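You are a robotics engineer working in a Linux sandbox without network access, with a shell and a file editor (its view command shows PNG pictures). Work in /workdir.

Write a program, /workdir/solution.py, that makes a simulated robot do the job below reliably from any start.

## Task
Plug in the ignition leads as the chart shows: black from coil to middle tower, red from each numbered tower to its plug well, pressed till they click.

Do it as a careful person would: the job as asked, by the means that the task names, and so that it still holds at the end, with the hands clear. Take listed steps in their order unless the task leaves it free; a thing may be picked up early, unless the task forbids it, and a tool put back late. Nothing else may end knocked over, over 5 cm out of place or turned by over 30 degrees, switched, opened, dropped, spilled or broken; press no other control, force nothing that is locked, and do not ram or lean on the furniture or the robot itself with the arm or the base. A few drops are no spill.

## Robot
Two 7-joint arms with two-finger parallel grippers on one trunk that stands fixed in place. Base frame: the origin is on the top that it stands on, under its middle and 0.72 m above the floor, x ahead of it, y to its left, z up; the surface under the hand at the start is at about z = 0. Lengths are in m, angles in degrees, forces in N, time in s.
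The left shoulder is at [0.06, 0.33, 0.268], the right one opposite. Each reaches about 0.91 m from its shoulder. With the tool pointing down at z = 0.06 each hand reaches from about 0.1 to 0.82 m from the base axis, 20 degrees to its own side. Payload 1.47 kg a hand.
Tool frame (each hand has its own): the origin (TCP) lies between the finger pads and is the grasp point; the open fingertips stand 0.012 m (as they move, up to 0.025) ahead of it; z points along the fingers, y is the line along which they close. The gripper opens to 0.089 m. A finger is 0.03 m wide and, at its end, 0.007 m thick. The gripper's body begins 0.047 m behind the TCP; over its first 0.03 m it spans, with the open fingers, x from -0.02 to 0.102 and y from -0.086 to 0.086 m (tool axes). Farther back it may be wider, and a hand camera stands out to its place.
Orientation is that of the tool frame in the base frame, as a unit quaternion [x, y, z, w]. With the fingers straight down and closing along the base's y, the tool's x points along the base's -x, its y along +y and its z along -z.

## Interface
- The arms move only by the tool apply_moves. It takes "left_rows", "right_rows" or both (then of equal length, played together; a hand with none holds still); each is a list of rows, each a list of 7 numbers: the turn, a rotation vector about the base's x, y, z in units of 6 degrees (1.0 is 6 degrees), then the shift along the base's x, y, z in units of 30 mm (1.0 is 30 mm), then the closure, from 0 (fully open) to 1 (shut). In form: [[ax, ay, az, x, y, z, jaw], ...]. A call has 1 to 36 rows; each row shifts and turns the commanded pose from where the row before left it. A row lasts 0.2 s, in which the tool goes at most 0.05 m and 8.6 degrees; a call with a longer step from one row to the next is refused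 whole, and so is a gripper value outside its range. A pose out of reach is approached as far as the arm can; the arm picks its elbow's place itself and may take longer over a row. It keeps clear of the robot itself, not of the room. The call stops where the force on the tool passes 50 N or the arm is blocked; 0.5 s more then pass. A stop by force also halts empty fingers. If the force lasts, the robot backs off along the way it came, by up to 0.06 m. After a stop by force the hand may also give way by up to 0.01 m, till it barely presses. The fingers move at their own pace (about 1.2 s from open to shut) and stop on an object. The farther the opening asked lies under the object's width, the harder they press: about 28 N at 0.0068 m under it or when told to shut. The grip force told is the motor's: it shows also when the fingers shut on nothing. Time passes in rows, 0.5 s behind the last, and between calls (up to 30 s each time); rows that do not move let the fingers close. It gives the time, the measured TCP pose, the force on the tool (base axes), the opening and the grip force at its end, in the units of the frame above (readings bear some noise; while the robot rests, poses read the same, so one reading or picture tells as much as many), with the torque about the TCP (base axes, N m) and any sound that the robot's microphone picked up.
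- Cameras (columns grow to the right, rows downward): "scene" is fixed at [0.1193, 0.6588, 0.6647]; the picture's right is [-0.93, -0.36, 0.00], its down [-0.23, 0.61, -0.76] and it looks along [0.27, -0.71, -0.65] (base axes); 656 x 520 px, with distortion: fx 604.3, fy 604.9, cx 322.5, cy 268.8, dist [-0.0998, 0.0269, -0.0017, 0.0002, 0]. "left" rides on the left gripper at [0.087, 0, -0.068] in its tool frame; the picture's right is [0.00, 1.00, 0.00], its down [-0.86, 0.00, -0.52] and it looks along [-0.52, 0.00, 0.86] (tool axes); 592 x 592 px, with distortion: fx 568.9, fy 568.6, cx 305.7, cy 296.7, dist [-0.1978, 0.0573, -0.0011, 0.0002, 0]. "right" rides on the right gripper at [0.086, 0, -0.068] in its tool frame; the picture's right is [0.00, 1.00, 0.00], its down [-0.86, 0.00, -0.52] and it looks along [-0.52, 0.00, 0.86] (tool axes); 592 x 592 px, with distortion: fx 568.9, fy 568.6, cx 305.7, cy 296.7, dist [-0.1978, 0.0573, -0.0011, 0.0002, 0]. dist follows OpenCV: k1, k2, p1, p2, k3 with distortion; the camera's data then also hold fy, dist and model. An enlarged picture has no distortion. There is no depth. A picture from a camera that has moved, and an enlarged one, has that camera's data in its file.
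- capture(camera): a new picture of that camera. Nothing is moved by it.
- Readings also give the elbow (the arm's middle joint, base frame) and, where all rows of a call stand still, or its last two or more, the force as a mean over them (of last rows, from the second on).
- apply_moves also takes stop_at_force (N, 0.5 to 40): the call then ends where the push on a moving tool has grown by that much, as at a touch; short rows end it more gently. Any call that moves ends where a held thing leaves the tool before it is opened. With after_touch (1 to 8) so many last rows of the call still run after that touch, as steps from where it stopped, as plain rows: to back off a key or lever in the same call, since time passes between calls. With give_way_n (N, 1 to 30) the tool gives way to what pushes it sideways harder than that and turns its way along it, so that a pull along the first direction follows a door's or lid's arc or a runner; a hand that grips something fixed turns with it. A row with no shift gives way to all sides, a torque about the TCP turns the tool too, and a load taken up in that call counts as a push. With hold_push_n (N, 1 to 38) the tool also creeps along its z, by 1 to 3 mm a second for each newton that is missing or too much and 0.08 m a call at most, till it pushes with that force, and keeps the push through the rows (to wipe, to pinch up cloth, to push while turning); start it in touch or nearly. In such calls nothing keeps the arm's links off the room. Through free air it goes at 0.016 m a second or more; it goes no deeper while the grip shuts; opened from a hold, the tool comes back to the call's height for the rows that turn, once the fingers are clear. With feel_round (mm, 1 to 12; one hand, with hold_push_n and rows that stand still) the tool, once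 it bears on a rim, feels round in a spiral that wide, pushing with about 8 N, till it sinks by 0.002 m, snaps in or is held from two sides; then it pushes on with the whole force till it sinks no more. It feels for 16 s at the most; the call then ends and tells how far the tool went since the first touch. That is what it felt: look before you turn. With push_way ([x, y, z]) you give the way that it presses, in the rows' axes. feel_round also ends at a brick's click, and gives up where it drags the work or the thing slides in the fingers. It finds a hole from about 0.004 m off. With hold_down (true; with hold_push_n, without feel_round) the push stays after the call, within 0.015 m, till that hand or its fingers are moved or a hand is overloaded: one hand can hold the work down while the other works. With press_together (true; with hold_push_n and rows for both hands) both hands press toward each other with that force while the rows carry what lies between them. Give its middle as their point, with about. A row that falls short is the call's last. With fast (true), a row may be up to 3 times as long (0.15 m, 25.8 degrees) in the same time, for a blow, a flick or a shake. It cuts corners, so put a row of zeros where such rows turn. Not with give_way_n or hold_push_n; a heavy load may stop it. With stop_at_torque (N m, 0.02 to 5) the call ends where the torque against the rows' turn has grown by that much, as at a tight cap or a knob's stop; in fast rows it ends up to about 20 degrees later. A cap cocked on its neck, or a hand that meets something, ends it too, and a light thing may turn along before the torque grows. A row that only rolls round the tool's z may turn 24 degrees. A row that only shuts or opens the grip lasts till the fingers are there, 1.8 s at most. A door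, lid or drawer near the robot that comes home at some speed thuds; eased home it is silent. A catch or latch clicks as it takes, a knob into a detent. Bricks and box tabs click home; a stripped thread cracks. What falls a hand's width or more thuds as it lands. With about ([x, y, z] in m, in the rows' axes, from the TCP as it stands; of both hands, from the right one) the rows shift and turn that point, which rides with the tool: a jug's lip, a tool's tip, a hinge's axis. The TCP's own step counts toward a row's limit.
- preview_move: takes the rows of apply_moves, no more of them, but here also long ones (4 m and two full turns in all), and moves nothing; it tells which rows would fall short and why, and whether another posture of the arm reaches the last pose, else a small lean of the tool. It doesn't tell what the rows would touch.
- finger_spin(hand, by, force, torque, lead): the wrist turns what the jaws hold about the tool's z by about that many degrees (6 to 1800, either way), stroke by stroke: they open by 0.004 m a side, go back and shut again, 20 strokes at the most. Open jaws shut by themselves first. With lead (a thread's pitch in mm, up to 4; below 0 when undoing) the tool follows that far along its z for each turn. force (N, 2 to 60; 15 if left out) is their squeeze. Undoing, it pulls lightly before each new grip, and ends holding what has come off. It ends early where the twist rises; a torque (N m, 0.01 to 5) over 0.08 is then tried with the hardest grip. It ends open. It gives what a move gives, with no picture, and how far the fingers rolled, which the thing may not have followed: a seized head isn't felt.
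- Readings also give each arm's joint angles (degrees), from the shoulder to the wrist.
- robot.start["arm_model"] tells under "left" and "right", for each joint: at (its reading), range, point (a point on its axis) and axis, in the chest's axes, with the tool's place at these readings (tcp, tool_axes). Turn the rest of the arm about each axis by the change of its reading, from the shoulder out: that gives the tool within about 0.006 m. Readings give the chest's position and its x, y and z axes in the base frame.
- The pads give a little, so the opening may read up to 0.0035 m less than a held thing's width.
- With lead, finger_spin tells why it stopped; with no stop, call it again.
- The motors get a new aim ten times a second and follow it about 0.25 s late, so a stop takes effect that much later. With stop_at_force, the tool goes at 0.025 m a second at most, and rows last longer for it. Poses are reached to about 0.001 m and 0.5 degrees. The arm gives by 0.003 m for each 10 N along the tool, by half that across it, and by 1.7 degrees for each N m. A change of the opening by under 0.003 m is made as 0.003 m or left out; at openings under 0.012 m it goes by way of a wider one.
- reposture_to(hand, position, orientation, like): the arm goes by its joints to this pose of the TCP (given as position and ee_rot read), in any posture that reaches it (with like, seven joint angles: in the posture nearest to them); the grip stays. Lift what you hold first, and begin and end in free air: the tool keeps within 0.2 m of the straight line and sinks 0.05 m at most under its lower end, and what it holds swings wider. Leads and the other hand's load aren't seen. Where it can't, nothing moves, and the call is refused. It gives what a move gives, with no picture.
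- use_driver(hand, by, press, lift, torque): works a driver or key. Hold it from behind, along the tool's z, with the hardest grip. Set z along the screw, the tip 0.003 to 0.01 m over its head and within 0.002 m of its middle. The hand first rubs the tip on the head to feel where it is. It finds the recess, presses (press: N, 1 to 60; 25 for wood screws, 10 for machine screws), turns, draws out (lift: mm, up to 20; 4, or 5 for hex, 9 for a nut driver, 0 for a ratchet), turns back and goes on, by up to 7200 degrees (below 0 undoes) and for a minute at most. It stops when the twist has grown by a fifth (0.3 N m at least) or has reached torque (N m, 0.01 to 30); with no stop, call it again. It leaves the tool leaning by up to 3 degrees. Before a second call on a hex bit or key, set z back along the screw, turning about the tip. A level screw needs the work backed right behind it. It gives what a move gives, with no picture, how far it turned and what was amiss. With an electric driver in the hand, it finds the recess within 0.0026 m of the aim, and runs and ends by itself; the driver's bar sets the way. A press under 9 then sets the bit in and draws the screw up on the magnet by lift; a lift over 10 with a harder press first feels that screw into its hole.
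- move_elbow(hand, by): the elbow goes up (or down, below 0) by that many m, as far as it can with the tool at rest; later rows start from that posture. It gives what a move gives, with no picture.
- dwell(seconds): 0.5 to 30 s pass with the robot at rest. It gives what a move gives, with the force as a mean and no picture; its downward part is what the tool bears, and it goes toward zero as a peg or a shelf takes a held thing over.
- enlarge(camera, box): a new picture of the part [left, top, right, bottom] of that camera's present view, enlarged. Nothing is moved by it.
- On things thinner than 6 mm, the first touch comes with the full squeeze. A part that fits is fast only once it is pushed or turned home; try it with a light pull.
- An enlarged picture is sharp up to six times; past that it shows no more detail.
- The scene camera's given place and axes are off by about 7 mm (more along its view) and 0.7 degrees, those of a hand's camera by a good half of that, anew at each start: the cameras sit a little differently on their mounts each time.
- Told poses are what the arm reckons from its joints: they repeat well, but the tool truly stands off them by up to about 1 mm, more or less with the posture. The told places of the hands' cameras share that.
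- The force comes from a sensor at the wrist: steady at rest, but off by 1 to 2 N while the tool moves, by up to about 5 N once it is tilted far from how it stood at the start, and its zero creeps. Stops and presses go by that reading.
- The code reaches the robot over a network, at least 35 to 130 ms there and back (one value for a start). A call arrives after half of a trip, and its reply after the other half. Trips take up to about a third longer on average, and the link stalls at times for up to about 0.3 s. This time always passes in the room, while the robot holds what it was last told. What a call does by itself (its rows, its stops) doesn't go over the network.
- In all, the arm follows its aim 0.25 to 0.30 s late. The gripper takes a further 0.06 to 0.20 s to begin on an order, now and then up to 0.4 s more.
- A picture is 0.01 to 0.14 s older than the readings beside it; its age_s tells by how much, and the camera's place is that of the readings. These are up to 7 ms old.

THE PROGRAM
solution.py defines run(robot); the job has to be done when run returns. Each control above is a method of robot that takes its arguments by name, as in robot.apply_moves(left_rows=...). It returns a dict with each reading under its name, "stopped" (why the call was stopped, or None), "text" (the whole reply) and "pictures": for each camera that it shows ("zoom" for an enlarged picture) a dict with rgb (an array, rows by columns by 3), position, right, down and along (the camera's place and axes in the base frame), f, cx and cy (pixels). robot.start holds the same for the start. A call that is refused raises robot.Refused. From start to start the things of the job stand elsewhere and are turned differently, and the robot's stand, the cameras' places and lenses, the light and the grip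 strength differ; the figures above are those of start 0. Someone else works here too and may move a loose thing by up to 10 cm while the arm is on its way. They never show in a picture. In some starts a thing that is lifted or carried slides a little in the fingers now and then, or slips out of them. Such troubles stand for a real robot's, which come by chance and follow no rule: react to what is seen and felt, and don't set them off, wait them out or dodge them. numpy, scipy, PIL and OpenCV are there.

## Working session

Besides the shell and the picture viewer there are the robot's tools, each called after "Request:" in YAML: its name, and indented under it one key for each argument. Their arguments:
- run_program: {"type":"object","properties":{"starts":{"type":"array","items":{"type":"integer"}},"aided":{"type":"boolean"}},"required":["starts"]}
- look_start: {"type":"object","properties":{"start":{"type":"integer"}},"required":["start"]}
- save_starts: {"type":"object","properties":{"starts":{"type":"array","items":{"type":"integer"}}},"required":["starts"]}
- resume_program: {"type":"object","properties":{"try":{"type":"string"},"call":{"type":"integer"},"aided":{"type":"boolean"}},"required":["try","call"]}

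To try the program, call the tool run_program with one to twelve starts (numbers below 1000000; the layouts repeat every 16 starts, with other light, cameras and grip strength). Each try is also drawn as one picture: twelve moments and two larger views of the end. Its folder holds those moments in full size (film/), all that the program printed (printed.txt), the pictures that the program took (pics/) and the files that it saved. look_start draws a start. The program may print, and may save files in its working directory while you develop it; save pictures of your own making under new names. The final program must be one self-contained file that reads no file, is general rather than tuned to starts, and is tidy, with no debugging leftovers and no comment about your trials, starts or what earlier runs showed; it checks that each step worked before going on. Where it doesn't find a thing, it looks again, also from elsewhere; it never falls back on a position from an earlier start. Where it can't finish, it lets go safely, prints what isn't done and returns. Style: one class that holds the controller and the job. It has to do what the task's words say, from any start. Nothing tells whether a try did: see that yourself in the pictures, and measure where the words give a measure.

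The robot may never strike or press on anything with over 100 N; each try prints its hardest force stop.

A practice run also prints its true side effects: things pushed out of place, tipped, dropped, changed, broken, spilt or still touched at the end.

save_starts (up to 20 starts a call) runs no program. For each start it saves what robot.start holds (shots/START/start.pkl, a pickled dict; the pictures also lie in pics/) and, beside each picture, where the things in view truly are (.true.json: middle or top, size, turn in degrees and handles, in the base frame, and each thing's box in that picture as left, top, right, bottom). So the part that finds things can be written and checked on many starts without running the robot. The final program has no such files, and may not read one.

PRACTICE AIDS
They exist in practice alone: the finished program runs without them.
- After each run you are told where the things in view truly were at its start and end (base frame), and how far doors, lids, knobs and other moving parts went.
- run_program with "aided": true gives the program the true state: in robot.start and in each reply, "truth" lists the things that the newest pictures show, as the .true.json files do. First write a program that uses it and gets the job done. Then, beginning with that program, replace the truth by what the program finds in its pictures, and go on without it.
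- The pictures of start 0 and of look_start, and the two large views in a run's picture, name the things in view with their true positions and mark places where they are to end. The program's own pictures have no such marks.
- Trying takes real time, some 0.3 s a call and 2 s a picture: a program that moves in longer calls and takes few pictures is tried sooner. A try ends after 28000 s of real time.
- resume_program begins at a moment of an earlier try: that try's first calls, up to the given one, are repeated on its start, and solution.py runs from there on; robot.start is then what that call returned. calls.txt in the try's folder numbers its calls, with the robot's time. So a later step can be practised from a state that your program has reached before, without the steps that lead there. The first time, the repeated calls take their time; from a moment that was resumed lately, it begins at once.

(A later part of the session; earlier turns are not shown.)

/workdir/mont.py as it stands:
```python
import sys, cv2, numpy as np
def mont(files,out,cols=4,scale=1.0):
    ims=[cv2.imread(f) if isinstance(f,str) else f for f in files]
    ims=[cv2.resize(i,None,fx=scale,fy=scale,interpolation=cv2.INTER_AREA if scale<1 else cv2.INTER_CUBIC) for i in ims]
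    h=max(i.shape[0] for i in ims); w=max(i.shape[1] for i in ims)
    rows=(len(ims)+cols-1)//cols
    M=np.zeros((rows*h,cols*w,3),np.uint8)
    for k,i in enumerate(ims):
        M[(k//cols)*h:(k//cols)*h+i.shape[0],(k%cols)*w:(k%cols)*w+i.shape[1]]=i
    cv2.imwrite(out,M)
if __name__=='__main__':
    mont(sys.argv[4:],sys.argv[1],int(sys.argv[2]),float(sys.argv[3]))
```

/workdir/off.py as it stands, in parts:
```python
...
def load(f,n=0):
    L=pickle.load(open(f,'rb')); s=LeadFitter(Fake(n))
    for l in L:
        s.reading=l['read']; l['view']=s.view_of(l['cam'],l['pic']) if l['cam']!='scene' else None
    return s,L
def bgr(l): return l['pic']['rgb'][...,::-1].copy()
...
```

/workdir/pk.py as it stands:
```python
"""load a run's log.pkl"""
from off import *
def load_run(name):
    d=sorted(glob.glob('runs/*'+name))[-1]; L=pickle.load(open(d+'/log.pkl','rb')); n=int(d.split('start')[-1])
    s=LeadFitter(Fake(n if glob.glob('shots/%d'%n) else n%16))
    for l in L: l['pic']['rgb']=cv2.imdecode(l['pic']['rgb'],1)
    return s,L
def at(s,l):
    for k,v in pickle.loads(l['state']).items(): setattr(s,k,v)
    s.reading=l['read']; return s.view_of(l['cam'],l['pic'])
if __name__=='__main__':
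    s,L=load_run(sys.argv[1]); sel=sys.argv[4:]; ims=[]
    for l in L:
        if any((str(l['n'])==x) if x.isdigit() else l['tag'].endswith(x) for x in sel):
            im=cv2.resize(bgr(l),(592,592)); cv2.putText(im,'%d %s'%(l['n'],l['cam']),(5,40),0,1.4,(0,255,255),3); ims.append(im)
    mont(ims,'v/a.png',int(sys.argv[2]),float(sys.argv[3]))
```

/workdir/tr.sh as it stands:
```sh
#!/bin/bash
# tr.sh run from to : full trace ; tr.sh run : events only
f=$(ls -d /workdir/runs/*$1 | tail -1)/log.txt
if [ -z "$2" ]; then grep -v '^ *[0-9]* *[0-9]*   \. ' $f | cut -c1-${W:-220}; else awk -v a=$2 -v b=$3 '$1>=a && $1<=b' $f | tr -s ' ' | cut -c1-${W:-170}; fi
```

Request:
run_program:
  starts: [32,18,20,7,8,25,10,27,28,29,30,15]
  aided: true

```text
start 32: the program ran to its end; ended at 625 s after 376 calls; force stops 0; side effects: none; picture: runs/015_start32/film.png
truly, at the start (base frame, m): coil lead middle [0.167, -0.025, 0.005]; short lead boot middle [0.175, 0.115, 0.009], turned 25.0 degrees; short lead boot middle [0.16, -0.164, 0.009], turned 175.0 degrees; spark plug lead middle [0.226, -0.054, 0.005]; short lead boot middle [0.24, 0.13, 0.009], turned 168.0 degrees; long lead boot middle [0.203, -0.246, 0.009], turned -14.0 degrees; spark plug lead middle [0.262, 0.067, 0.005]; short lead boot middle [0.265, 0.252, 0.009], turned 4.0 degrees; long lead boot middle [0.256, -0.126, 0.009], turned 179.0 degrees; spark plug lead middle [0.302, -0.007, 0.005]; short lead boot middle [0.31, 0.177, 0.009], turned -1.0 degrees; long lead boot middle [0.294, -0.2, 0.009], turned 180.0 degrees; ignition rig middle [0.42, 0.06, 0.046], turned -100.0 degrees; ignition chart middle [0.61, 0.009, 0.133], turned -95.0 degrees
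truly, at the end (base frame, m): coil lead middle [0.451, 0.164, 0.176]; short lead boot middle [0.448, 0.218, 0.104], turned -76.0 degrees; short lead boot middle [0.432, 0.121, 0.102], turned -111.0 degrees; spark plug lead middle [0.411, 0.054, 0.18]; short lead boot middle [0.402, 0.127, 0.098], turned -7.0 degrees; long lead boot middle [0.411, 0.006, 0.063], turned 172.0 degrees; spark plug lead middle [0.426, 0.023, 0.162]; short lead boot middle [0.449, 0.144, 0.098], turned -36.0 degrees; long lead boot middle [0.394, -0.092, 0.063], turned -156.0 degrees; spark plug lead middle [0.419, 0.017, 0.18]; short lead boot middle [0.441, 0.093, 0.098], turned 30.0 degrees; long lead boot middle [0.403, -0.043, 0.064], turned 173.0 degrees; ignition rig middle [0.42, 0.06, 0.046], turned -100.0 degrees
All leads are plugged in.
plugged 8 real 1097 s

start 18: the program ran to its end; ended at 637 s after 366 calls; force stops 0; side effects: none; picture: runs/015_start18/film.png
truly, at the start (base frame, m): coil lead middle [0.148, 0.037, 0.005]; short lead boot middle [0.171, 0.175, 0.009], turned 18.0 degrees; short lead boot middle [0.124, -0.1, 0.009], turned 168.0 degrees; spark plug lead middle [0.283, -0.16, 0.005]; short lead boot middle [0.267, 0.024, 0.009], turned 6.0 degrees; long lead boot middle [0.298, -0.353, 0.009], turned -173.0 degrees; spark plug lead middle [0.247, -0.021, 0.005]; short lead boot middle [0.25, 0.164, 0.009], turned 0.0 degrees; long lead boot middle [0.243, -0.214, 0.009], turned -179.0 degrees; spark plug lead middle [0.309, -0.073, 0.005]; short lead boot middle [0.294, 0.111, 0.009], turned 6.0 degrees; long lead boot middle [0.323, -0.265, 0.009], turned -174.0 degrees; ignition rig middle [0.403, -0.044, 0.046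], turned -90.0 degrees; ignition chart middle [0.593, -0.015, 0.133], turned -86.0 degrees
truly, at the end (base frame, m): coil lead middle [0.417, 0.063, 0.176]; short lead boot middle [0.404, 0.117, 0.104], turned -59.0 degrees; short lead boot middle [0.404, 0.018, 0.102], turned -124.0 degrees; spark plug lead middle [0.414, -0.078, 0.162]; short lead boot middle [0.418, 0.044, 0.098], turned -6.0 degrees; long lead boot middle [0.401, -0.198, 0.063], turned -117.0 degrees; spark plug lead middle [0.392, -0.053, 0.181]; short lead boot middle [0.373, 0.019, 0.098], turned -28.0 degrees; long lead boot middle [0.402, -0.099, 0.064], turned -172.0 degrees; spark plug lead middle [0.408, -0.089, 0.179]; short lead boot middle [0.417, -0.008, 0.098], turned 38.0 degrees; long lead boot middle [0.402, -0.149, 0.063], turned -174.0 degrees; ignition rig middle [0.403, -0.044, 0.046], turned -90.0 degrees
All leads are plugged in.
plugged 8 real 1083 s

start 20: the program ran to its end; ended at 623 s after 367 calls; force stops 0; side effects: none; picture: runs/015_start20/film.png
truly, at the start (base frame, m): coil lead middle [0.11, -0.068, 0.005]; short lead boot middle [0.091, 0.07, 0.009], turned 36.0 degrees; short lead boot middle [0.128, -0.206, 0.009], turned -174.0 degrees; spark plug lead middle [0.193, -0.061, 0.005]; short lead boot middle [0.217, 0.122, 0.009], turned -6.0 degrees; long lead boot middle [0.168, -0.252, 0.009], turned 174.0 degrees; spark plug lead middle [0.235, -0.146, 0.005]; short lead boot middle [0.257, 0.037, 0.009], turned -6.0 degrees; long lead boot middle [0.211, -0.337, 0.009], turned 175.0 degrees; spark plug lead middle [0.299, -0.027, 0.005]; short lead boot middle [0.338, 0.154, 0.009], turned -11.0 degrees;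 long lead boot middle [0.257, -0.215, 0.009], turned 170.0 degrees; ignition chart middle [0.573, -0.152, 0.133], turned -98.0 degrees; ignition rig middle [0.381, -0.147, 0.046], turned -95.0 degrees; fuse box lid middle [0.205, -0.643, 0.03], turned -98.0 degrees
truly, at the end (base frame, m): coil lead middle [0.402, -0.042, 0.176]; short lead boot middle [0.395, 0.013, 0.104], turned -69.0 degrees; short lead boot middle [0.387, -0.086, 0.102], turned -125.0 degrees; spark plug lead middle [0.368, -0.155, 0.181]; short lead boot middle [0.356, -0.082, 0.098], turned -35.0 degrees; long lead boot middle [0.376, -0.202, 0.063], turned -170.0 degrees; spark plug lead middle [0.389, -0.182, 0.163]; short lead boot middle [0.402, -0.061, 0.098], turned -31.0 degrees; long lead boot middle [0.368, -0.301, 0.064], turned -126.0 degrees; spark plug lead middle [0.381, -0.192, 0.179]; short lead boot middle [0.398, -0.112, 0.098], turned 33.0 degrees; long lead boot middle [0.372, -0.252, 0.063], turned 159.0 degrees; ignition rig middle [0.381, -0.147, 0.046], turned -95.0 degrees; ignition chart middle [0.573, -0.152, 0.133], turned -98.0 degrees
All leads are plugged in.
plugged 8 real 1030 s

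start 7: the program ran to its end; ended at 604 s after 344 calls; force stops 0; side effects: none; picture: runs/015_start7/film.png
truly, at the start (base frame, m): coil lead middle [0.165, -0.17, 0.005]; short lead boot middle [0.136, -0.034, 0.009], turned 40.0 degrees; short lead boot middle [0.194, -0.306, 0.009], turned -170.0 degrees; spark plug lead middle [0.223, -0.048, 0.005]; short lead boot middle [0.186, 0.133, 0.009], turned 13.0 degrees; long lead boot middle [0.262, -0.237, 0.009], turned -166.0 degrees; spark plug lead middle [0.273, -0.082, 0.005]; short lead boot middle [0.236, 0.099, 0.009], turned 13.0 degrees; long lead boot middle [0.311, -0.271, 0.009], turned -166.0 degrees; spark plug lead middle [0.333, -0.133, 0.005]; short lead boot middle [0.291, 0.046, 0.009], turned 9.0 degrees; long lead boot middle [0.403, -0.312, 0.009], turned -153.0 degrees; ignition rig middle [0.401, -0.01, 0.046], turned -83.0 degrees; ignition chart middle [0.594, -0.01, 0.133], turned -79.0 degrees
truly, at the end (base frame, m): coil lead middle [0.4, 0.098, 0.176]; short lead boot middle [0.381, 0.15, 0.104], turned -43.0 degrees; short lead boot middle [0.394, 0.052, 0.102], turned -119.0 degrees; spark plug lead middle [0.412, -0.053, 0.179]; short lead boot middle [0.411, 0.028, 0.098], turned 53.0 degrees; long lead boot middle [0.414, -0.114, 0.063], turned -165.0 degrees; spark plug lead middle [0.391, -0.02, 0.181]; short lead boot middle [0.363, 0.048, 0.098], turned -23.0 degrees; long lead boot middle [0.408, -0.064, 0.064], turned -158.0 degrees; spark plug lead middle [0.417, -0.044, 0.162]; short lead boot middle [0.404, 0.079, 0.099], turned -21.0 degrees; long lead boot middle [0.42, -0.163, 0.063], turned -129.0 degrees; ignition rig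 middle [0.401, -0.01, 0.046], turned -83.0 degrees
All leads are plugged in.
plugged 8 real 1011 s

start 8: the program ran to its end; ended at 598 s after 340 calls; force stops 0; side effects: none; picture: runs/015_start8/film.png
truly, at the start (base frame, m): coil lead middle [0.171, 0.1, 0.005]; short lead boot middle [0.195, 0.237, 0.009], turned -1.0 degrees; short lead boot middle [0.147, -0.038, 0.009], turned 168.0 degrees; spark plug lead middle [0.226, -0.108, 0.005]; short lead boot middle [0.187, 0.073, 0.009], turned -177.0 degrees; long lead boot middle [0.256, -0.298, 0.009], turned 6.0 degrees; spark plug lead middle [0.222, -0.043, 0.008]; short lead boot middle [0.254, 0.139, 0.008], turned -10.0 degrees; long lead boot middle [0.173, -0.23, 0.009], turned 166.0 degrees; spark plug lead middle [0.293, 0.073, 0.005]; short lead boot middle [0.312, 0.256, 0.009], turned -4.0 degrees; long lead boot middle [0.272, -0.119, 0.009], turned 176.0 degrees; ignition chart middle [0.575, -0.071, 0.133], turned -94.0 degrees; ignition rig middle [0.395, 0.01, 0.046], turned -97.0 degrees
truly, at the end (base frame, m): coil lead middle [0.421, 0.115, 0.177]; short lead boot middle [0.416, 0.17, 0.104], turned -64.0 degrees; short lead boot middle [0.404, 0.071, 0.103], turned -131.0 degrees; spark plug lead middle [0.384, 0.004, 0.181]; short lead boot middle [0.373, 0.076, 0.098], turned -13.0 degrees; long lead boot middle [0.388, -0.044, 0.063], turned -179.0 degrees; spark plug lead middle [0.394, -0.033, 0.179]; short lead boot middle [0.414, 0.044, 0.098], turned 67.0 degrees; long lead boot middle [0.382, -0.094, 0.063], turned 140.0 degrees; spark plug lead middle [0.403, -0.026, 0.162]; short lead boot middle [0.421, 0.096, 0.098], turned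 -44.0 degrees; long lead boot middle [0.376, -0.143, 0.063], turned -125.0 degrees; ignition rig middle [0.395, 0.01, 0.046], turned -97.0 degrees
All leads are plugged in.
plugged 8 real 1001 s

start 25: the program ran to its end; ended at 847 s after 476 calls; force stops 0; side effects: ig rig was pushed out of place; picture: runs/015_start25/film.png
truly, at the start (base frame, m): coil lead middle [0.181, -0.042, 0.005]; short lead boot middle [0.159, 0.096, 0.009], turned 19.0 degrees; short lead boot middle [0.204, -0.18, 0.009], turned -173.0 degrees; spark plug lead middle [0.378, -0.129, 0.005]; short lead boot middle [0.328, 0.049, 0.008], turned 18.0 degrees; long lead boot middle [0.418, -0.318, 0.008], turned -169.0 degrees; spark plug lead middle [0.269, 0.046, 0.005]; short lead boot middle [0.258, 0.23, 0.009], turned 5.0 degrees; long lead boot middle [0.28, -0.147, 0.009], turned -174.0 degrees; spark plug lead middle [0.344, 0.106, 0.011]; short lead boot middle [0.39, 0.283, 0.009], turned -13.0 degrees; long lead boot middle [0.253, -0.06, 0.01], turned 164.0 degrees; ignition chart middle [0.607, 0.031, 0.133], turned -81.0 degrees; ignition rig middle [0.45, -0.04, 0.049], turned -81.0 degrees; fuse box lid middle [0.399, -0.559, 0.03], turned -81.0 degrees; main fuse middle [0.278, -0.532, 0.006], turned -81.0 degrees
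truly, at the end (base frame, m): coil lead middle [0.381, -0.11, 0.177]; short lead boot middle [0.353, -0.062, 0.104], turned -39.0 degrees; short lead boot middle [0.383, -0.157, 0.102], turned -107.0 degrees; spark plug lead middle [0.416, -0.25, 0.18]; short lead boot middle [0.404, -0.177, 0.098], turned -105.0 degrees; long lead boot middle [0.433, -0.316, 0.064], turned 90.0 degrees; spark plug lead middle [0.42, -0.248, 0.163]; short lead boot middle [0.389, -0.128, 0.1], turned -8.0 degrees; long lead boot middle [0.448, -0.363, 0.064], turned -118.0 degrees; spark plug lead middle [0.341, 0.079, 0.009]; short lead boot middle [0.386, 0.258, 0.01], turned 174.0 degrees; long lead boot middle [0.299, -0.109, 0.021], turned -26.0 degrees; fuse box lid middle [0.399, -0.559, 0.03], turned -81.0 degrees; main fuse middle [0.278, -0.532, 0.006], turned -81.0 degrees; ignition rig middle [0.401, -0.216, 0.046], turned -73.0 degrees
Setback: the rig has moved.
Setback: the boot is not where it was seen.
Setback: no boot of the lead lies where a hand can take it.
Setback: no boot of the lead lies where a hand can take it.
Setback: no boot of the lead lies where a hand can take it.
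Setback: no boot of the lead lies where a hand can take it.
Setback: no boot of the lead lies where a hand can take it.
Setback: no boot of the lead lies where a hand can take it.
Setback: no boot of the lead lies where a hand can take it.
Setback: no boot of the lead lies where a hand can take it.
Traceback (most recent call last):
  File "solution.py", line 1311, in run
    try: s.run()
         ~~~~~^^
  File "solution.py", line 1215, in run
    self.fit_lead(lead)
    ~~~~~~~~~~~~~^^^^^^
  File "solution.py", line 1269, in fit_lead
    assert s.plugged.issuperset(lead.values()),'lead failed'
           ~~~~~~~~~~~~~~~~~~~~^^^^^^^^^^^^^^^
AssertionError: lead failed

plugged 6 real 1250 s

start 10: the program ran to its end; ended at 611 s after 367 calls; force stops 0; side effects: none; picture: runs/015_start10/film.png
truly, at the start (base frame, m): coil lead middle [0.149, -0.04, 0.005]; short lead boot middle [0.109, 0.094, 0.009], turned 45.0 degrees; short lead boot middle [0.188, -0.173, 0.009], turned -166.0 degrees; spark plug lead middle [0.21, 0.021, 0.005]; short lead boot middle [0.157, 0.197, 0.009], turned 18.0 degrees; long lead boot middle [0.265, -0.165, 0.009], turned -162.0 degrees; spark plug lead middle [0.28, -0.06, 0.005]; short lead boot middle [0.258, 0.123, 0.009], turned 8.0 degrees; long lead boot middle [0.302, -0.252, 0.009], turned -171.0 degrees; spark plug lead middle [0.326, -0.076, 0.005]; short lead boot middle [0.307, 0.107, 0.009], turned 7.0 degrees; long lead boot middle [0.346, -0.268, 0.009], turned -172.0 degrees; ignition rig middle [0.423, 0.022, 0.046], turned -75.0 degrees; ignition chart middle [0.615, 0.021, 0.133], turned -80.0 degrees
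truly, at the end (base frame, m): coil lead middle [0.407, 0.128, 0.176]; short lead boot middle [0.381, 0.177, 0.104], turned -53.0 degrees; short lead boot middle [0.407, 0.082, 0.102], turned -106.0 degrees; spark plug lead middle [0.439, -0.019, 0.179]; short lead boot middle [0.427, 0.061, 0.098], turned 58.0 degrees; long lead boot middle [0.45, -0.079, 0.063], turned -152.0 degrees; spark plug lead middle [0.443, -0.009, 0.161]; short lead boot middle [0.413, 0.111, 0.098], turned 20.0 degrees; long lead boot middle [0.463, -0.127, 0.063], turned -124.0 degrees; spark plug lead middle [0.414, 0.011, 0.181]; short lead boot middle [0.377, 0.074, 0.098], turned -8.0 degrees; long lead boot middle [0.437, -0.031, 0.063], turned -153.0 degrees; ignition rig middle [0.423, 0.022, 0.046], turned -75.0 degrees
All leads are plugged in.
plugged 8 real 1027 s

start 27: the program ran to its end; ended at 642 s after 362 calls; force stops 0; side effects: none; picture: runs/015_start27/film.png
truly, at the start (base frame, m): coil lead middle [0.157, -0.053, 0.005]; short lead boot middle [0.173, 0.085, 0.009], turned 22.0 degrees; short lead boot middle [0.14, -0.192, 0.009], turned 171.0 degrees; spark plug lead middle [0.239, 0.155, 0.005]; long lead boot middle [0.273, -0.035, 0.008], turned -169.0 degrees; spark plug lead middle [0.258, 0.075, 0.013]; short lead boot middle [0.296, 0.255, 0.009], turned 167.0 degrees; long lead boot middle [0.237, -0.116, 0.008], turned -6.0 degrees; spark plug lead middle [0.285, -0.028, 0.005]; short lead boot middle [0.269, 0.156, 0.009], turned 6.0 degrees; long lead boot middle [0.301, -0.22, 0.009], turned -175.0 degrees; ignition rig middle [0.402, 0.027, 0.046], turned -80.0 degrees; ignition chart middle [0.587, 0.077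, 0.133], turned -85.0 degrees; fuse box lid middle [0.336, -0.496, 0.03], turned -85.0 degrees
truly, at the end (base frame, m): coil lead middle [0.395, 0.134, 0.176]; short lead boot middle [0.375, 0.185, 0.104], turned -50.0 degrees; short lead boot middle [0.392, 0.088, 0.102], turned -104.0 degrees; spark plug lead middle [0.394, 0.017, 0.181]; short lead boot middle [0.362, 0.083, 0.098], turned -15.0 degrees; long lead boot middle [0.412, -0.027, 0.063], turned -160.0 degrees; spark plug lead middle [0.414, -0.01, 0.181]; short lead boot middle [0.41, 0.065, 0.099], turned -73.0 degrees; long lead boot middle [0.421, -0.077, 0.064], turned -33.0 degrees; spark plug lead middle [0.417, -0.005, 0.161]; short lead boot middle [0.401, 0.116, 0.098], turned 16.0 degrees; long lead boot middle [0.429, -0.125, 0.063], turned -130.0 degrees; ignition rig middle [0.402, 0.027, 0.046], turned -80.0 degrees
All leads are plugged in.
plugged 8 real 1089 s

start 28: the program ran to its end; ended at 614 s after 370 calls; force stops 0; side effects: none; picture: runs/015_start28/film.png
truly, at the start (base frame, m): coil lead middle [0.169, 0.176, 0.005]; short lead boot middle [0.155, 0.315, 0.009], turned 34.0 degrees; short lead boot middle [0.183, 0.037, 0.009], turned -176.0 degrees; spark plug lead middle [0.236, 0.148, 0.005]; short lead boot middle [0.221, 0.332, 0.009], turned 6.0 degrees; long lead boot middle [0.251, -0.044, 0.009], turned -173.0 degrees; spark plug lead middle [0.288, 0.045, 0.005]; short lead boot middle [0.277, 0.229, 0.009], turned 5.0 degrees; long lead boot middle [0.299, -0.148, 0.009], turned -175.0 degrees; spark plug lead middle [0.316, 0.176, 0.005]; short lead boot middle [0.306, 0.361, 0.009], turned 4.0 degrees; long lead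 boot middle [0.326, -0.016, 0.009], turned -175.0 degrees; ignition rig middle [0.424, 0.085, 0.046], turned -84.0 degrees; ignition chart middle [0.603, 0.169, 0.133], turned -82.0 degrees
truly, at the end (base frame, m): coil lead middle [0.426, 0.193, 0.176]; short lead boot middle [0.407, 0.245, 0.104], turned -51.0 degrees; short lead boot middle [0.419, 0.146, 0.102], turned -120.0 degrees; spark plug lead middle [0.435, 0.042, 0.179]; short lead boot middle [0.435, 0.122, 0.098], turned 44.0 degrees; long lead boot middle [0.436, -0.02, 0.064], turned -159.0 degrees; spark plug lead middle [0.44, 0.051, 0.162]; short lead boot middle [0.429, 0.174, 0.098], turned -22.0 degrees; long lead boot middle [0.441, -0.069, 0.063], turned -129.0 degrees; spark plug lead middle [0.414, 0.075, 0.181]; short lead boot middle [0.388, 0.144, 0.098], turned -25.0 degrees; long lead boot middle [0.43, 0.03, 0.064], turned -162.0 degrees; ignition rig middle [0.425, 0.085, 0.046], turned -84.0 degrees
All leads are plugged in.
plugged 8 real 1038 s

start 29: the program ran to its end; ended at 638 s after 366 calls; force stops 0; side effects: none; picture: runs/015_start29/film.png
truly, at the start (base frame, m): coil lead middle [0.175, 0.016, 0.005]; short lead boot middle [0.153, 0.154, 0.009], turned 38.0 degrees; short lead boot middle [0.198, -0.121, 0.009], turned -173.0 degrees; spark plug lead middle [0.236, 0.09, 0.005]; short lead boot middle [0.211, 0.272, 0.009], turned 9.0 degrees; long lead boot middle [0.262, -0.102, 0.009], turned -170.0 degrees; spark plug lead middle [0.273, 0.104, 0.005]; short lead boot middle [0.242, 0.286, 0.009], turned 11.0 degrees; long lead boot middle [0.304, -0.086, 0.009], turned -169.0 degrees; spark plug lead middle [0.323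, 0.068, 0.005]; short lead boot middle [0.287, 0.248, 0.009], turned 13.0 degrees; long lead boot middle [0.361, -0.122, 0.009], turned -167.0 degrees; ignition chart middle [0.6, 0.142, 0.133], turned -83.0 degrees; ignition rig middle [0.41, 0.143, 0.046], turned -78.0 degrees
truly, at the end (base frame, m): coil lead middle [0.401, 0.25, 0.176]; short lead boot middle [0.378, 0.301, 0.104], turned -45.0 degrees; short lead boot middle [0.399, 0.204, 0.102], turned -112.0 degrees; spark plug lead middle [0.429, 0.111, 0.162]; short lead boot middle [0.407, 0.232, 0.098], turned -17.0 degrees; long lead boot middle [0.441, -0.008, 0.063], turned -134.0 degrees; spark plug lead middle [0.425, 0.102, 0.18]; short lead boot middle [0.417, 0.181, 0.098], turned 52.0 degrees; long lead boot middle [0.431, 0.04, 0.064], turned -161.0 degrees; spark plug lead middle [0.402, 0.133, 0.181]; short lead boot middle [0.368, 0.198, 0.098], turned 0.0 degrees; long lead boot middle [0.421, 0.089, 0.064], turned -158.0 degrees; ignition rig middle [0.41, 0.143, 0.046], turned -78.0 degrees
All leads are plugged in.
plugged 8 real 1078 s

start 30: the program ran to its end; ended at 608 s after 348 calls; force stops 0; side effects: none; picture: runs/015_start30/film.png
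truly, at the start (base frame, m): spark plug lead middle [0.272, 0.066, 0.005]; short lead boot middle [0.297, 0.249, 0.009], turned -7.0 degrees; long lead boot middle [0.245, -0.125, 0.009], turned 174.0 degrees; spark plug lead middle [0.332, -0.135, 0.005]; short lead boot middle [0.348, 0.049, 0.009], turned -4.0 degrees; long lead boot middle [0.315, -0.327, 0.009], turned 177.0 degrees; spark plug lead middle [0.287, -0.059, 0.005]; short lead boot middle [0.319, 0.123, 0.009], turned -9.0 degrees; long lead boot middle [0.252, -0.249, 0.009], turned 172.0 degrees; ignition rig middle [0.435, -0.023, 0.046], turned -100.0 degrees; ignition chart middle [0.613, -0.068, 0.133], turned -97.0 degrees
truly, at the end (base frame, m): coil lead middle [0.465, 0.08, 0.177]; short lead boot middle [0.462, 0.135, 0.105], turned -67.0 degrees; short lead boot middle [0.446, 0.037, 0.103], turned -136.0 degrees; spark plug lead middle [0.423, -0.031, 0.181]; short lead boot middle [0.416, 0.043, 0.099], turned -41.0 degrees; long lead boot middle [0.426, -0.078, 0.064], turned 179.0 degrees; spark plug lead middle [0.434, -0.067, 0.179]; short lead boot middle [0.455, 0.01, 0.098], turned 31.0 degrees; long lead boot middle [0.418, -0.127, 0.063], turned 178.0 degrees; spark plug lead middle [0.441, -0.06, 0.162]; short lead boot middle [0.464, 0.061, 0.099], turned -40.0 degrees; long lead boot middle [0.41, -0.176, 0.063], turned -130.0 degrees; ignition rig middle [0.435, -0.023, 0.046], turned -100.0 degrees
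All leads are plugged in.
plugged 8 real 1037 s

start 15: the program ran to its end; ended at 660 s after 369 calls; force stops 0; side effects: none; picture: runs/015_start15/film.png
truly, at the start (base frame, m): coil lead middle [0.165, 0.096, 0.005]; short lead boot middle [0.185, 0.234, 0.009], turned 20.0 degrees; short lead boot middle [0.145, -0.042, 0.009], turned 170.0 degrees; spark plug lead middle [0.209, 0.002, 0.005]; short lead boot middle [0.246, 0.183, 0.009], turned -10.0 degrees; long lead boot middle [0.169, -0.186, 0.009], turned 170.0 degrees; spark plug lead middle [0.289, 0.098, 0.005]; short lead boot middle [0.327, 0.279, 0.009], turned -11.0 degrees; long lead boot middle [0.248, -0.091, 0.009], turned 170.0 degrees; spark plug lead middle [0.309, -0.092, 0.005]; short lead boot middle [0.327, 0.092, 0.009], turned -4.0 degrees; long lead boot middle [0.289, -0.284, 0.009], turned 176.0 degrees; ignition rig middle [0.416, -0.008, 0.046], turned -96.0 degrees; ignition chart middle [0.587, -0.025, 0.133], turned -96.0 degrees
truly, at the end (base frame, m): coil lead middle [0.441, 0.096, 0.176]; short lead boot middle [0.434, 0.152, 0.104], turned -65.0 degrees; short lead boot middle [0.423, 0.053, 0.102], turned -132.0 degrees; spark plug lead middle [0.404, -0.015, 0.181]; short lead boot middle [0.392, 0.057, 0.099], turned -11.0 degrees; long lead boot middle [0.409, -0.063, 0.063], turned -173.0 degrees; spark plug lead middle [0.417, -0.051, 0.179]; short lead boot middle [0.434, 0.026, 0.098], turned 60.0 degrees; long lead boot middle [0.404, -0.113, 0.063], turned -174.0 degrees; spark plug lead middle [0.424, -0.044, 0.161]; short lead boot middle [0.44, 0.077, 0.098], turned -12.0 degrees; long lead boot middle [0.398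, -0.162, 0.063], turned -125.0 degrees; ignition rig middle [0.416, -0.008, 0.046], turned -96.0 degrees
Setback: the left hand has no hold on its boot.
All leads are plugged in.
plugged 8 real 1059 s
```

```bash
cd /workdir && ./ev.sh '015*' | sed -E 's/\|[0-9]+:(mid|coil|w[123]|t[123]) click//g' | grep -vE '^[0-9]+:pick [RL] [RL] *$' | grep -v '^$' | cut -c1-520
```

```text
== 015_start10
<0 > find_rig> 
94:pick R L (30,0,0) |132:w3 feel click  
170:pick R L  |237:t2 stall click 
270:pick R L   <354 > check_sockets>
== 015_start15
<0 > find_rig> 
22:pick L R  |78:coil feel click 
94:pick R L (30,0,0)   
168:pick R L (30,0,0) |205:w2 feel click 225:REF[40,15,37,138,98,-52,139.]carry |231:t2 ERR[ 9.8 -10.4 -2.1] click 246:REF[-92,-44,159,82,147,-76,124.]REFUSED reposture_to left [-92. -44. 159. 82. 147. -76. 124.] it found no way there; nothing moved park 
249:pick L <270 left ['carry'] ['heard: thud', 'stopped (left hand): the held thing left the tool; the commanded pose is now the measured one> <272 TROUBLE the left hand has no hold on its boot take_hanging/carry> 
272:pick spot_rig off None R L (30,0,0)  332:REF[-9,-45,70,165,121,22,98.]carry  <352 > check_sockets>
== 015_start18
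<0 > find_rig> 
92:pick R L (30,0,0)   
167:pick L R  228:REF[76,8,7,139,107,-43,113.]carry 229:REF[-6,-7,73,139,134,-15,143.]carry |236:t2 grip[1.2, 0.3, -0.9]/16.8 click 
261:pick R L  324:REF[8,-21,38,154,-138,1,-24.]carry 326:REF[6,-61,36,174,74,47,107.]watch 327:REF[-20,-86,52,173,89,81,103.]watch  <347 > check_sockets>
== 015_start20
<0 > find_rig> 
172:pick R L  242:REF[53,10,17,124,-54,45,-79.]carry  264:REF[-90,-29,170,97,-47,75,-54.]REFUSED reposture_to left [-90. -29. 170. 97. -47. 75. -54.] it found no way there; nothing moved park <265 left ['park'] ['left hand out of reach, approached as far as the arm can: row 6 (row 6: the arm would meet the other arm; sho> 
268:pick L R (30,0,0) |306:w1 grip[-0.0, -0.9, 6.0]/-0.1 click |333:t1 grip[0.0, -0.0, 2.9]/8.8 click <352 > check_sockets>
== 015_start25
<0 > find_rig> 
21:pick R L |59:mid ERR[1.5 2.5 0.7] grip[-1.7, 2.0, 2.7]/6.2 feel click |79:coil ERR[ 2.4 -0.3 -0.2] grip[0.1, -0.2, 6.3]/1.2 feel stall stall stall 
127:pick R <146 right ['carry'] ['heard: thud']> L (30,0,0) |170:w3 grip[-0.9, 2.6, 2.0]/6.0 click |191:t3 grip[-0.4, -0.3, 8.1]/-0.3 feel stall stall stall 
242:pick spot_rig off 195.1 <250 TROUBLE the rig has moved pick_up/check_rig> <250 > find_rig> 251:REF[-21,93,169,153,-37,145,137.]survey 252:REF[-89,-20,71,141,-16,142,-0.]survey spot_rig off 196.3 <271 NO LOOK left ['find_rig']> 
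280:pick R <296 TROUBLE the boot is not where it was seen pick_up/take> 
296:pick L (0,0,-18) R (60,0,0) |344:w2 ERR[ 1.5 2.1 -0.2] grip[-0.1, 2.4, 3.1]/-0.4 click 365:REF[39,45,52,88,-68,85,-68.]carry <366 left ['carry'] ['left hand out of reach, approached as far as the arm can: row 3 (row 3: the arm would meet the other arm; sh> 367:REF[70,47,8,66,-38,88,-78.]carry 368:REF[65,71,42,33,-74,114,-51.]carry <369 left ['carry'] ['left hand out of reach, approached as far as the arm can: row 3 (row 3: the arm would meet the other arm; sh> 369:REF[60,79,76,33,-106,124,-51.]carry <370 left [
402:pick <409 TROUBLE no boot of the lead lies where a hand can take it pick_up> 
409:pick <419 TROUBLE no boot of the lead lies where a hand can take it pick_up> 
419:pick <427 TROUBLE no boot of the lead lies where a hand can take it pick_up> 
427:pick <433 TROUBLE no boot of the lead lies where a hand can take it pick_up> 
433:pick <439 TROUBLE no boot of the lead lies where a hand can take it pick_up> 
439:pick <448 TROUBLE no boot of the lead lies where a hand can take it pick_up> 
448:pick <458 TROUBLE no boot of the lead lies where a hand can take it pick_up> 
458:pick <465 TROUBLE no boot of the lead lies where a hand can take it pick_up> 
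AssertionError: lead failed
== 015_start27
<0 > find_rig> 
22:pick L R  |79:coil grip[0.1, -0.2, 1.9]/6.5 click 
97:pick R L (30,0,0)  |156:t3 grip[-0.1, -0.2, 6.0]/-0.3 click 
175:pick R L 216:REF[-5,-53,64,168,104,26,117.]carry  |244:t2 feel click 
264:pick R L   <348 > check_sockets>
== 015_start28
<0 > find_rig> 
23:pick R L  |78:coil feel click 
267:pick R L 306:REF[22,24,55,139,81,-54,139.]carry   <353 > check_sockets>
== 015_start29
<0 > find_rig> 
271:pick R (0,0,4) L   <353 > check_sockets>
== 015_start30
<0 > find_rig> 
21:pick L 29:REF[69,55,18,86,162,-89,3.]approach 29:REF[65,56,24,86,158,-90,6.]approach 29:REF[78,53,3,85,170,-87,-6.]approach 29:REF[67,55,22,86,159,-89,5.]approach 29:REF[67,55,22,86,159,-89,5.]approach 29:REF[78,53,3,85,170,-87,-6.]approach 29:REF[78,53,3,85,170,-87,-6.]approach 29:REF[67,55,22,86,159,-89,5.]approach None R L   
167:pick R L 199:REF[2,-68,50,172,71,39,148.]carry  223:REF[33,-8,-6,148,-108,-13,-98.]carry |228:t2 ERR[-2.5 -0.1 -2.8] grip[0.0, -0.3, 2.3]/17.4 feel click 
244:pick L R  307:REF[-4,-58,54,166,86,43,116.]watch  <323 > check_sockets>
== 015_start32
<0 > find_rig> 
102:pick L R |142:w3 grip[0.5, 0.2, 6.4]/-1.5 click  
185:pick L R  243:REF[43,-4,21,146,117,-29,118.]carry  
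268:pick L R  332:REF[0,-60,76,176,99,18,152.]carry <333 left ['carry'] ["left hand out of reach, approached as far as the arm can: row 4 (row 4: the arm would meet the robot's body;> 333:REF[27,-40,16,176,95,13,103.]carry <334 left ['carry'] ["left hand out of reach, approached as far as the arm can: row 1 (row 1: the arm would meet the robot's body;> 335:REF[7,-43,55,172,106,11,115.]carry <336 left ['carry'] ["left hand out of reach, approached as far as the arm can: row 3 (row 3: the arm would meet the robot's b
== 015_start7
<0 > find_rig> 
21:pick R 28:REF[6,-55,78,173,24,69,116.]approach L   
251:pick L R 284:REF[-1,-45,62,168,123,22,83.]carry |287:w1 feel click  <327 > check_sockets>
== 015_start8
<0 > find_rig> 
91:pick R L 127:REF[-10,-41,26,176,90,45,66.]carry   
249:pick R L  309:REF[8,-59,55,167,83,38,125.]watch  <325 > check_sockets>
```

View /workdir/runs/015_start25/film.png

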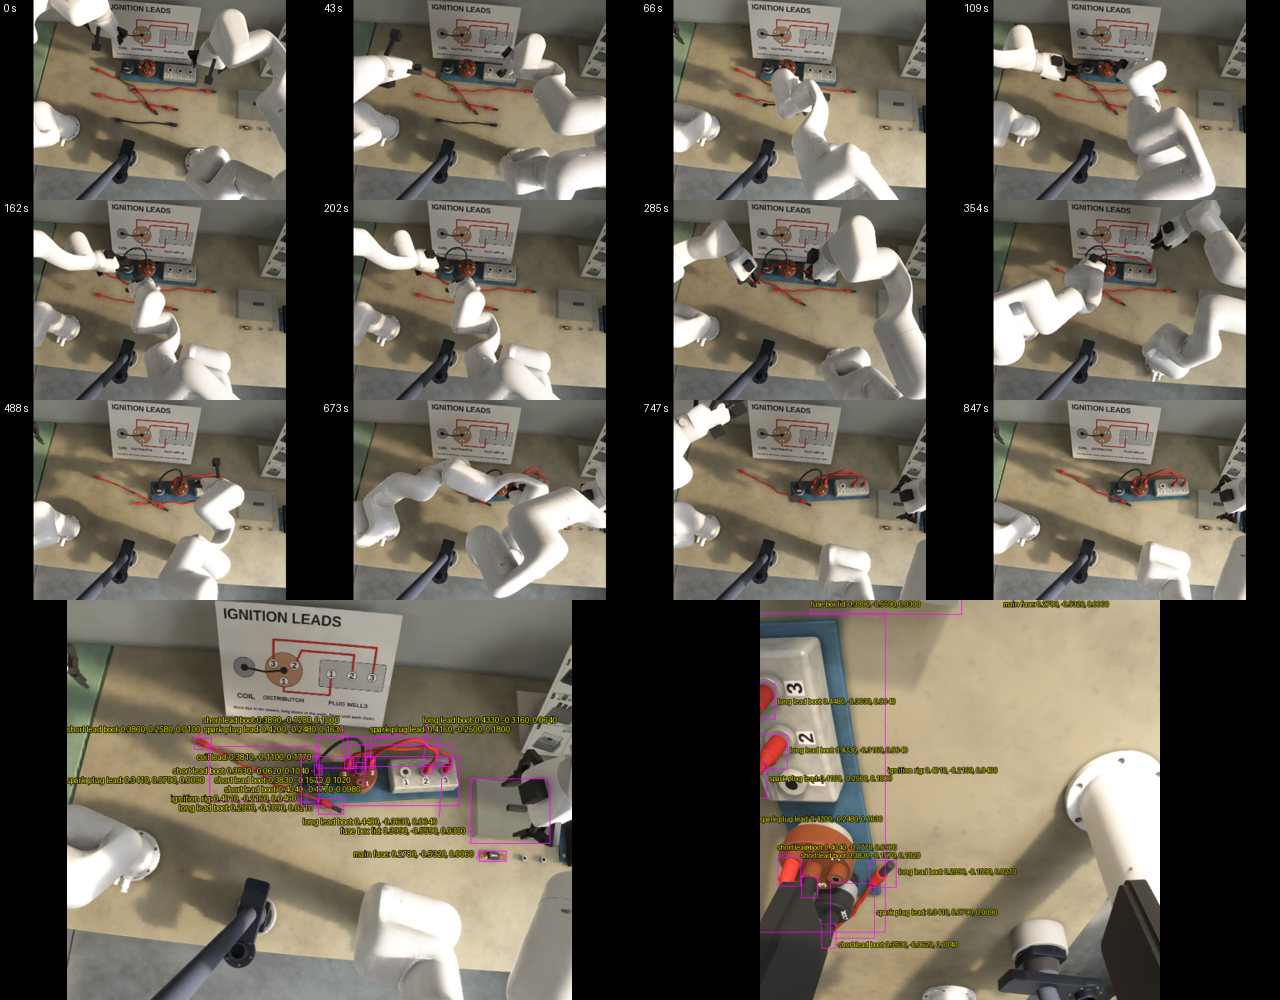

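```bash
cd /workdir && W=190 ./tr.sh 015_start25 226 250; grep -h "seat\| aim " runs/015_start25/log.txt | tr -s ' ' | cut -c1-220
```

```text
226 394 . apply left [443.8 52.8 121. ] F [-3.1 -0.2 16.5] w 17.6/22.4 [-59 -33 109 132 149 -4 77] ['press']
227 396 . apply left [443.8 52.9 120.2] F [-4.9 1.1 23.7] w 17.6/22.4 [-59 -33 109 133 149 -3 77] ['press']
228 397 . apply left [444.3 53. 119.7] F [-4.9 2.7 32. ] w 17.6/22.4 [-59 -33 109 133 149 -3 77] ['press']
229 399 . apply left [444.3 53.3 118.9] F [-5.6 2.3 35.4] w 17.6/22.4 [-59 -34 109 133 149 -3 77] ['press']
230 400 . apply left [444.1 53.3 117.1] F [-3.4 2. 39. ] w 17.6/22.4 [-59 -34 109 133 149 -2 77] ['press']
231 402 . apply left [444.4 53.2 117.1] F [ 1.7 0.2 25.7] w 17.6/22.4 [-60 -33 110 132 148 -3 77] ['press']
232 404 . apply left [443.1 52.4 118.1] F [ 0.2 -1. 17.1] w 17.6/22.4 [-59 -34 110 132 148 -4 77] ['press']
233 406 . apply left [443.1 52.2 118.4] F [ 0.8 -3. 4.4] w 17.6/22.4 [-60 -33 110 132 148 -4 77] ['press']
234 407 . apply left [443.1 52.2 118.6] F [ 1. -2.6 -0.2] w 17.6/22.4 [-60 -33 111 132 148 -4 77] ['press']
234 407 < press False
236 407 seat tower 3 tip 0.6 [array([1.5, 1.3, 3.5])]
236 407 < press_home True
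237 409 . apply left [443.1 54.9 119.2] F [ 1.6 -1.2 4.4] w 22.0/22.4 [-61 -33 112 131 148 -6 77] ['let_go']
238 411 . apply left [398.7 66.9 137.6] F [ 0.5 -0.2 -0.7] w 22.8/22.4 [-44 -30 100 137 148 -11 78] ['let_go']
239 414 . repos right [ 300.4 -449.5 300.4] F [ 0. -0.1 0. ] w 22.8/22.4 [-32 -35 0 135 6 88 38] ['park']
240 416 . repos left [ 192.7 -184.3 314.3] F [ 0.5 -0.4 -0.7] w 22.8/22.4 [-51 19 116 133 81 39 97] ['park']
241 418 . repos left [ 99.7 111. 446.8] F [ 0. 0.1 -0.5] w 22.8/22.4 [-71 58 138 128 21 97 111] ['park']
242 420 . repos left [300.1 450.1 299.8] F [ 0.4 -0.1 -0.8] w 22.8/22.4 [-109 89 137 129 -44 121 108] ['park']
242 420 > pick_up
243 422 . repos left [322.1 305.9 346.7] F [ 0.3 0.2 -0.6] w 22.8/22.4 [-78 79 149 132 -48 122 104] ['survey']
244 424 . repos left [251.3 169.8 397.6] F [ 0.3 0.3 -0.8] w 22.8/22.4 [-45 71 161 134 -54 126 103] ['survey']
245 426 . apply left [252. 169.9 397.4] F [ 0.2 0. -0.7] w 88.4/22.4 [-45 71 161 134 -54 126 103] ['survey']
247 428 . repos right [ 321.3 -301. 345. ] F [ 0.1 0.3 -0.3] w 88.4/22.4 [ 2 -49 6 139 -2 83 41] ['survey']
248 430 . repos right [ 252.1 -170. 397.4] F [ 0.2 0.2 -0.1] w 88.4/22.4 [ 35 -64 14 142 -9 78 44] ['survey']
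249 432 . apply right [ 252. -170.2 397.7] F [ 0.2 0.5 -0.2] w 88.4/88.8 [ 35 -64 14 142 -9 78 44] ['survey']
250 432 spot_rig off 195.1
250 432 TROUBLE the rig has moved pick_up/check_rig
250 432 > find_rig
 59 113 > aim right middle tower
 62 114 aim (2, array([-0.5])) grip [-1.7 2. 2.7] piv 6.2 rig [452.2 -40.3 0. ] -81.1 ([0.45, -0.04, 0.049], -81.0)
 72 133 seat middle tower tip 0.0 [array([-1.6, 0.5, 2.5])]
 79 149 > aim left coil
 82 150 aim (2, array([0.4])) grip [ 0.1 -0.2 6.3] piv 1.2 rig [452. -40. 0.] -81.1 ([0.451, -0.04, 0.049], -81.0)
121 214 seat coil tip 0.0 [array([2.8, 1. , 2.5])]
170 309 > aim right well 3
173 310 aim (2, array([-0.8, -1.4])) grip [-0.9 2.6 2. ] piv 6.0 rig [451.5 -41.7 0. ] -81.1 ([0.451, -0.04, 0.049], -81.0)
184 328 seat well 3 tip 0.0 [array([-1.6, 1.8, 0.5])]
191 344 > aim left tower 3
194 346 aim (2, array([-0.3])) grip [-0.4 -0.3 8.1] piv -0.3 rig [451.8 -41.6 0. ] -81.1 ([0.451, -0.04, 0.049], -81.0)
236 407 seat tower 3 tip 0.6 [array([1.5, 1.3, 3.5])]
344 632 > aim right well 2
347 633 aim (2, array([-0.6, -1.4])) grip [-0.1 2.4 3.1] piv -0.4 rig [ 402.1 -217.2 0. ] -72.3 ([0.401, -0.216, 0.046], -73.0)
359 652 seat well 2 tip 0.0 [array([-0.9, 1.2, 0.5])]
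380 690 > aim left tower 2
383 692 aim (2, array([ 1.3, -1.3])) grip [1.8 0.7 0.8] piv 3.8 rig [ 402.1 -215.1 0. ] -72.3 ([0.401, -0.216, 0.046], -73.0)
394 708 seat tower 2 tip 0.0 [array([-0.5, -0.8, -0.5])]
```

```bash
cd /workdir && python3 - <<'E'
import json,glob
for n in list(range(32))+[41]:
    for f in glob.glob('shots/%d/pics/*.true.json'%n):
        J=json.load(open(f)); J=J if isinstance(J,list) else [v for v in J.values() if isinstance(v,list)][0]
        r=[t for t in J if 'rig' in t['name']]
        if r:
            if abs(r[0]['centre'][2]-0.046)>0.0006: print(n,r[0])
            break
E
python3 pk.py 015_start25 4 0.5 find_rig/survey find_rig/look_at
```

```text
9 {'name': 'ignition rig', 'centre': [0.45, -0.04, 0.049], 'size': [0.4, 0.11, 0.092], 'yaw': -81.0, 'tilt': 1, 'foot_top_z': [0.0, 0.098], 'box': [303, 236, 488, 399]}
25 {'name': 'ignition rig', 'centre': [0.45, -0.04, 0.049], 'size': [0.4, 0.11, 0.092], 'yaw': -81.0, 'tilt': 1, 'foot_top_z': [0.0, 0.098], 'box': [223, 153, 426, 227]}
41 {'name': 'ignition rig', 'centre': [0.45, -0.04, 0.049], 'size': [0.4, 0.11, 0.092], 'yaw': -81.0, 'tilt': 1, 'foot_top_z': [0.0, 0.098], 'box': [314, 253, 497, 418]}
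```

```bash
cd /workdir && sed -n '236,243p' runs/015_start25/calls.txt | cut -c1-150; W=170 ./tr.sh 015_start25 186 191; cat > solution.py <<'E'
def run(robot):
    for c in ("scene","left","right"): robot.capture(camera=c)
    print(robot.start["left_position"],robot.start["right_position"])
E
```

```text
236 407.7 s enlarge
237 409.4 s apply_moves
238 411.1 s apply_moves
239 413.8 s reposture_to
240 416.1 s reposture_to
241 418.2 s reposture_to
242 420.5 s reposture_to
243 422.3 s reposture_to
186 332 . apply right [ 427.2 -244.7 100.2] F [0.2 0.3 0.1] w 16.8/22.4 [-27 -12 26 162 104 42 40] ['let_go']
186 332 > plug left
187 335 . repos right [ 300.2 -450.7 300.4] F [0.2 0.1 0. ] w 16.8/22.4 [-45 -36 10 135 11 89 31] ['park']
188 337 . repos left [367.4 11.2 153.8] F [ 0.6 -0.7 -0.9] w 16.8/22.4 [-21 -34 80 150 120 15 93] ['carry']
189 339 . repos left [397.5 63.1 140.9] F [ 0.7 -1.6 -0.7] w 16.8/22.4 [-38 -29 93 140 152 -6 75] ['carry']
190 341 . apply left [435.6 52.7 141.9] F [-0.6 -0.2 -0.7] w 16.8/22.4 [-52 -29 102 134 149 -4 74] ['bring_to_socket']
191 344 . repos right [ 539.9 -182.1 222.4] F [-0.4 -0.1 -0.2] w 16.8/22.4 [-24 16 29 104 30 75 62] ['watch']
191 344 > aim left tower 3
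```

Request:
resume_program:
  try: "015_start25"
  call: 239
  aided: true

```text
start 25: the program ran to its end; ended at 414 s after 3 calls; force stops 0; side effects: none; picture: runs/016_start25/film.png
truly, at the start (base frame, m): coil lead middle [0.181, -0.042, 0.005]; short lead boot middle [0.159, 0.096, 0.009], turned 19.0 degrees; short lead boot middle [0.204, -0.18, 0.009], turned -173.0 degrees; spark plug lead middle [0.378, -0.129, 0.005]; short lead boot middle [0.328, 0.049, 0.008], turned 18.0 degrees; long lead boot middle [0.418, -0.318, 0.008], turned -169.0 degrees; spark plug lead middle [0.269, 0.046, 0.005]; short lead boot middle [0.258, 0.23, 0.009], turned 5.0 degrees; long lead boot middle [0.28, -0.147, 0.009], turned -174.0 degrees; spark plug lead middle [0.344, 0.106, 0.011]; short lead boot middle [0.39, 0.283, 0.009], turned -13.0 degrees; long lead boot middle [0.253, -0.06, 0.01], turned 164.0 degrees; ignition chart middle [0.607, 0.031, 0.133], turned -81.0 degrees; ignition rig middle [0.45, -0.04, 0.049], turned -81.0 degrees; fuse box lid middle [0.399, -0.559, 0.03], turned -81.0 degrees; main fuse middle [0.278, -0.532, 0.006], turned -81.0 degrees
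truly, at the end (base frame, m): coil lead middle [0.418, 0.073, 0.181]; short lead boot middle [0.395, 0.125, 0.109], turned -45.0 degrees; short lead boot middle [0.417, 0.028, 0.106], turned -112.0 degrees; spark plug lead middle [0.378, -0.126, 0.005]; short lead boot middle [0.326, 0.051, 0.009], turned -160.0 degrees; long lead boot middle [0.419, -0.315, 0.009], turned 12.0 degrees; spark plug lead middle [0.443, -0.067, 0.165]; short lead boot middle [0.425, 0.057, 0.104], turned -9.0 degrees; long lead boot middle [0.463, -0.183, 0.064], turned -123.0 degrees; spark plug lead middle [0.342, 0.103, 0.009]; short lead boot middle [0.385, 0.279, 0.009], turned -25.0 degrees; long lead boot middle [0.325, -0.088, 0.009], turned -153.0 degrees; ignition rig middle [0.43, -0.031, 0.049], turned -77.0 degrees; ignition chart middle [0.607, 0.031, 0.133], turned -81.0 degrees; fuse box lid middle [0.399, -0.559, 0.03], turned -81.0 degrees; main fuse middle [0.278, -0.532, 0.006], turned -81.0 degrees
[0.399, 0.0664, 0.1374] [0.3005, -0.4494, 0.3004]
```

```bash
cd /workdir && ls runs/016_start25/pics; python3 - <<'E'
import cv2,glob,numpy as np
from mont import mont
ims=[cv2.resize(cv2.imread(f),(592,592)) for f in sorted(glob.glob('runs/016_start25/pics/*.png'))[-3:]]
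from pk import *
s,L=load_run('015_start25')
print([(l['n'],l['tag']) for l in L if l['n']<30 or 190<l['n']<252])
for l in L:
    if l['n'] in (192,193,235): ims.append(cv2.resize(bgr(l),(592,592)))
mont(ims,'v/a.png',3,0.75)
E
```

```text
280_scene.json
280_scene.png
281_left.json
281_left.png
282_right.json
282_right.png
[(3, 'find_rig/survey'), (6, 'find_rig/survey'), (10, 'find_rig/look_at'), (12, 'find_rig/look_at'), (14, 'find_rig/look_at'), (17, 'find_rig/look_at'), (19, 'find_rig/look_at'), (21, 'find_rig/look_at'), (23, 'pick_up/survey'), (25, 'pick_up/survey'), (192, 'plug/aim'), (193, 'plug/aim'), (208, 'plug/press_home/tip_showing'), (222, 'plug/press_home/tip_showing'), (235, 'plug/press_home/tip_showing'), (236, 'plug/press_home/tip_showing'), (246, 'pick_up/survey'), (250, 'pick_up/survey')]
```

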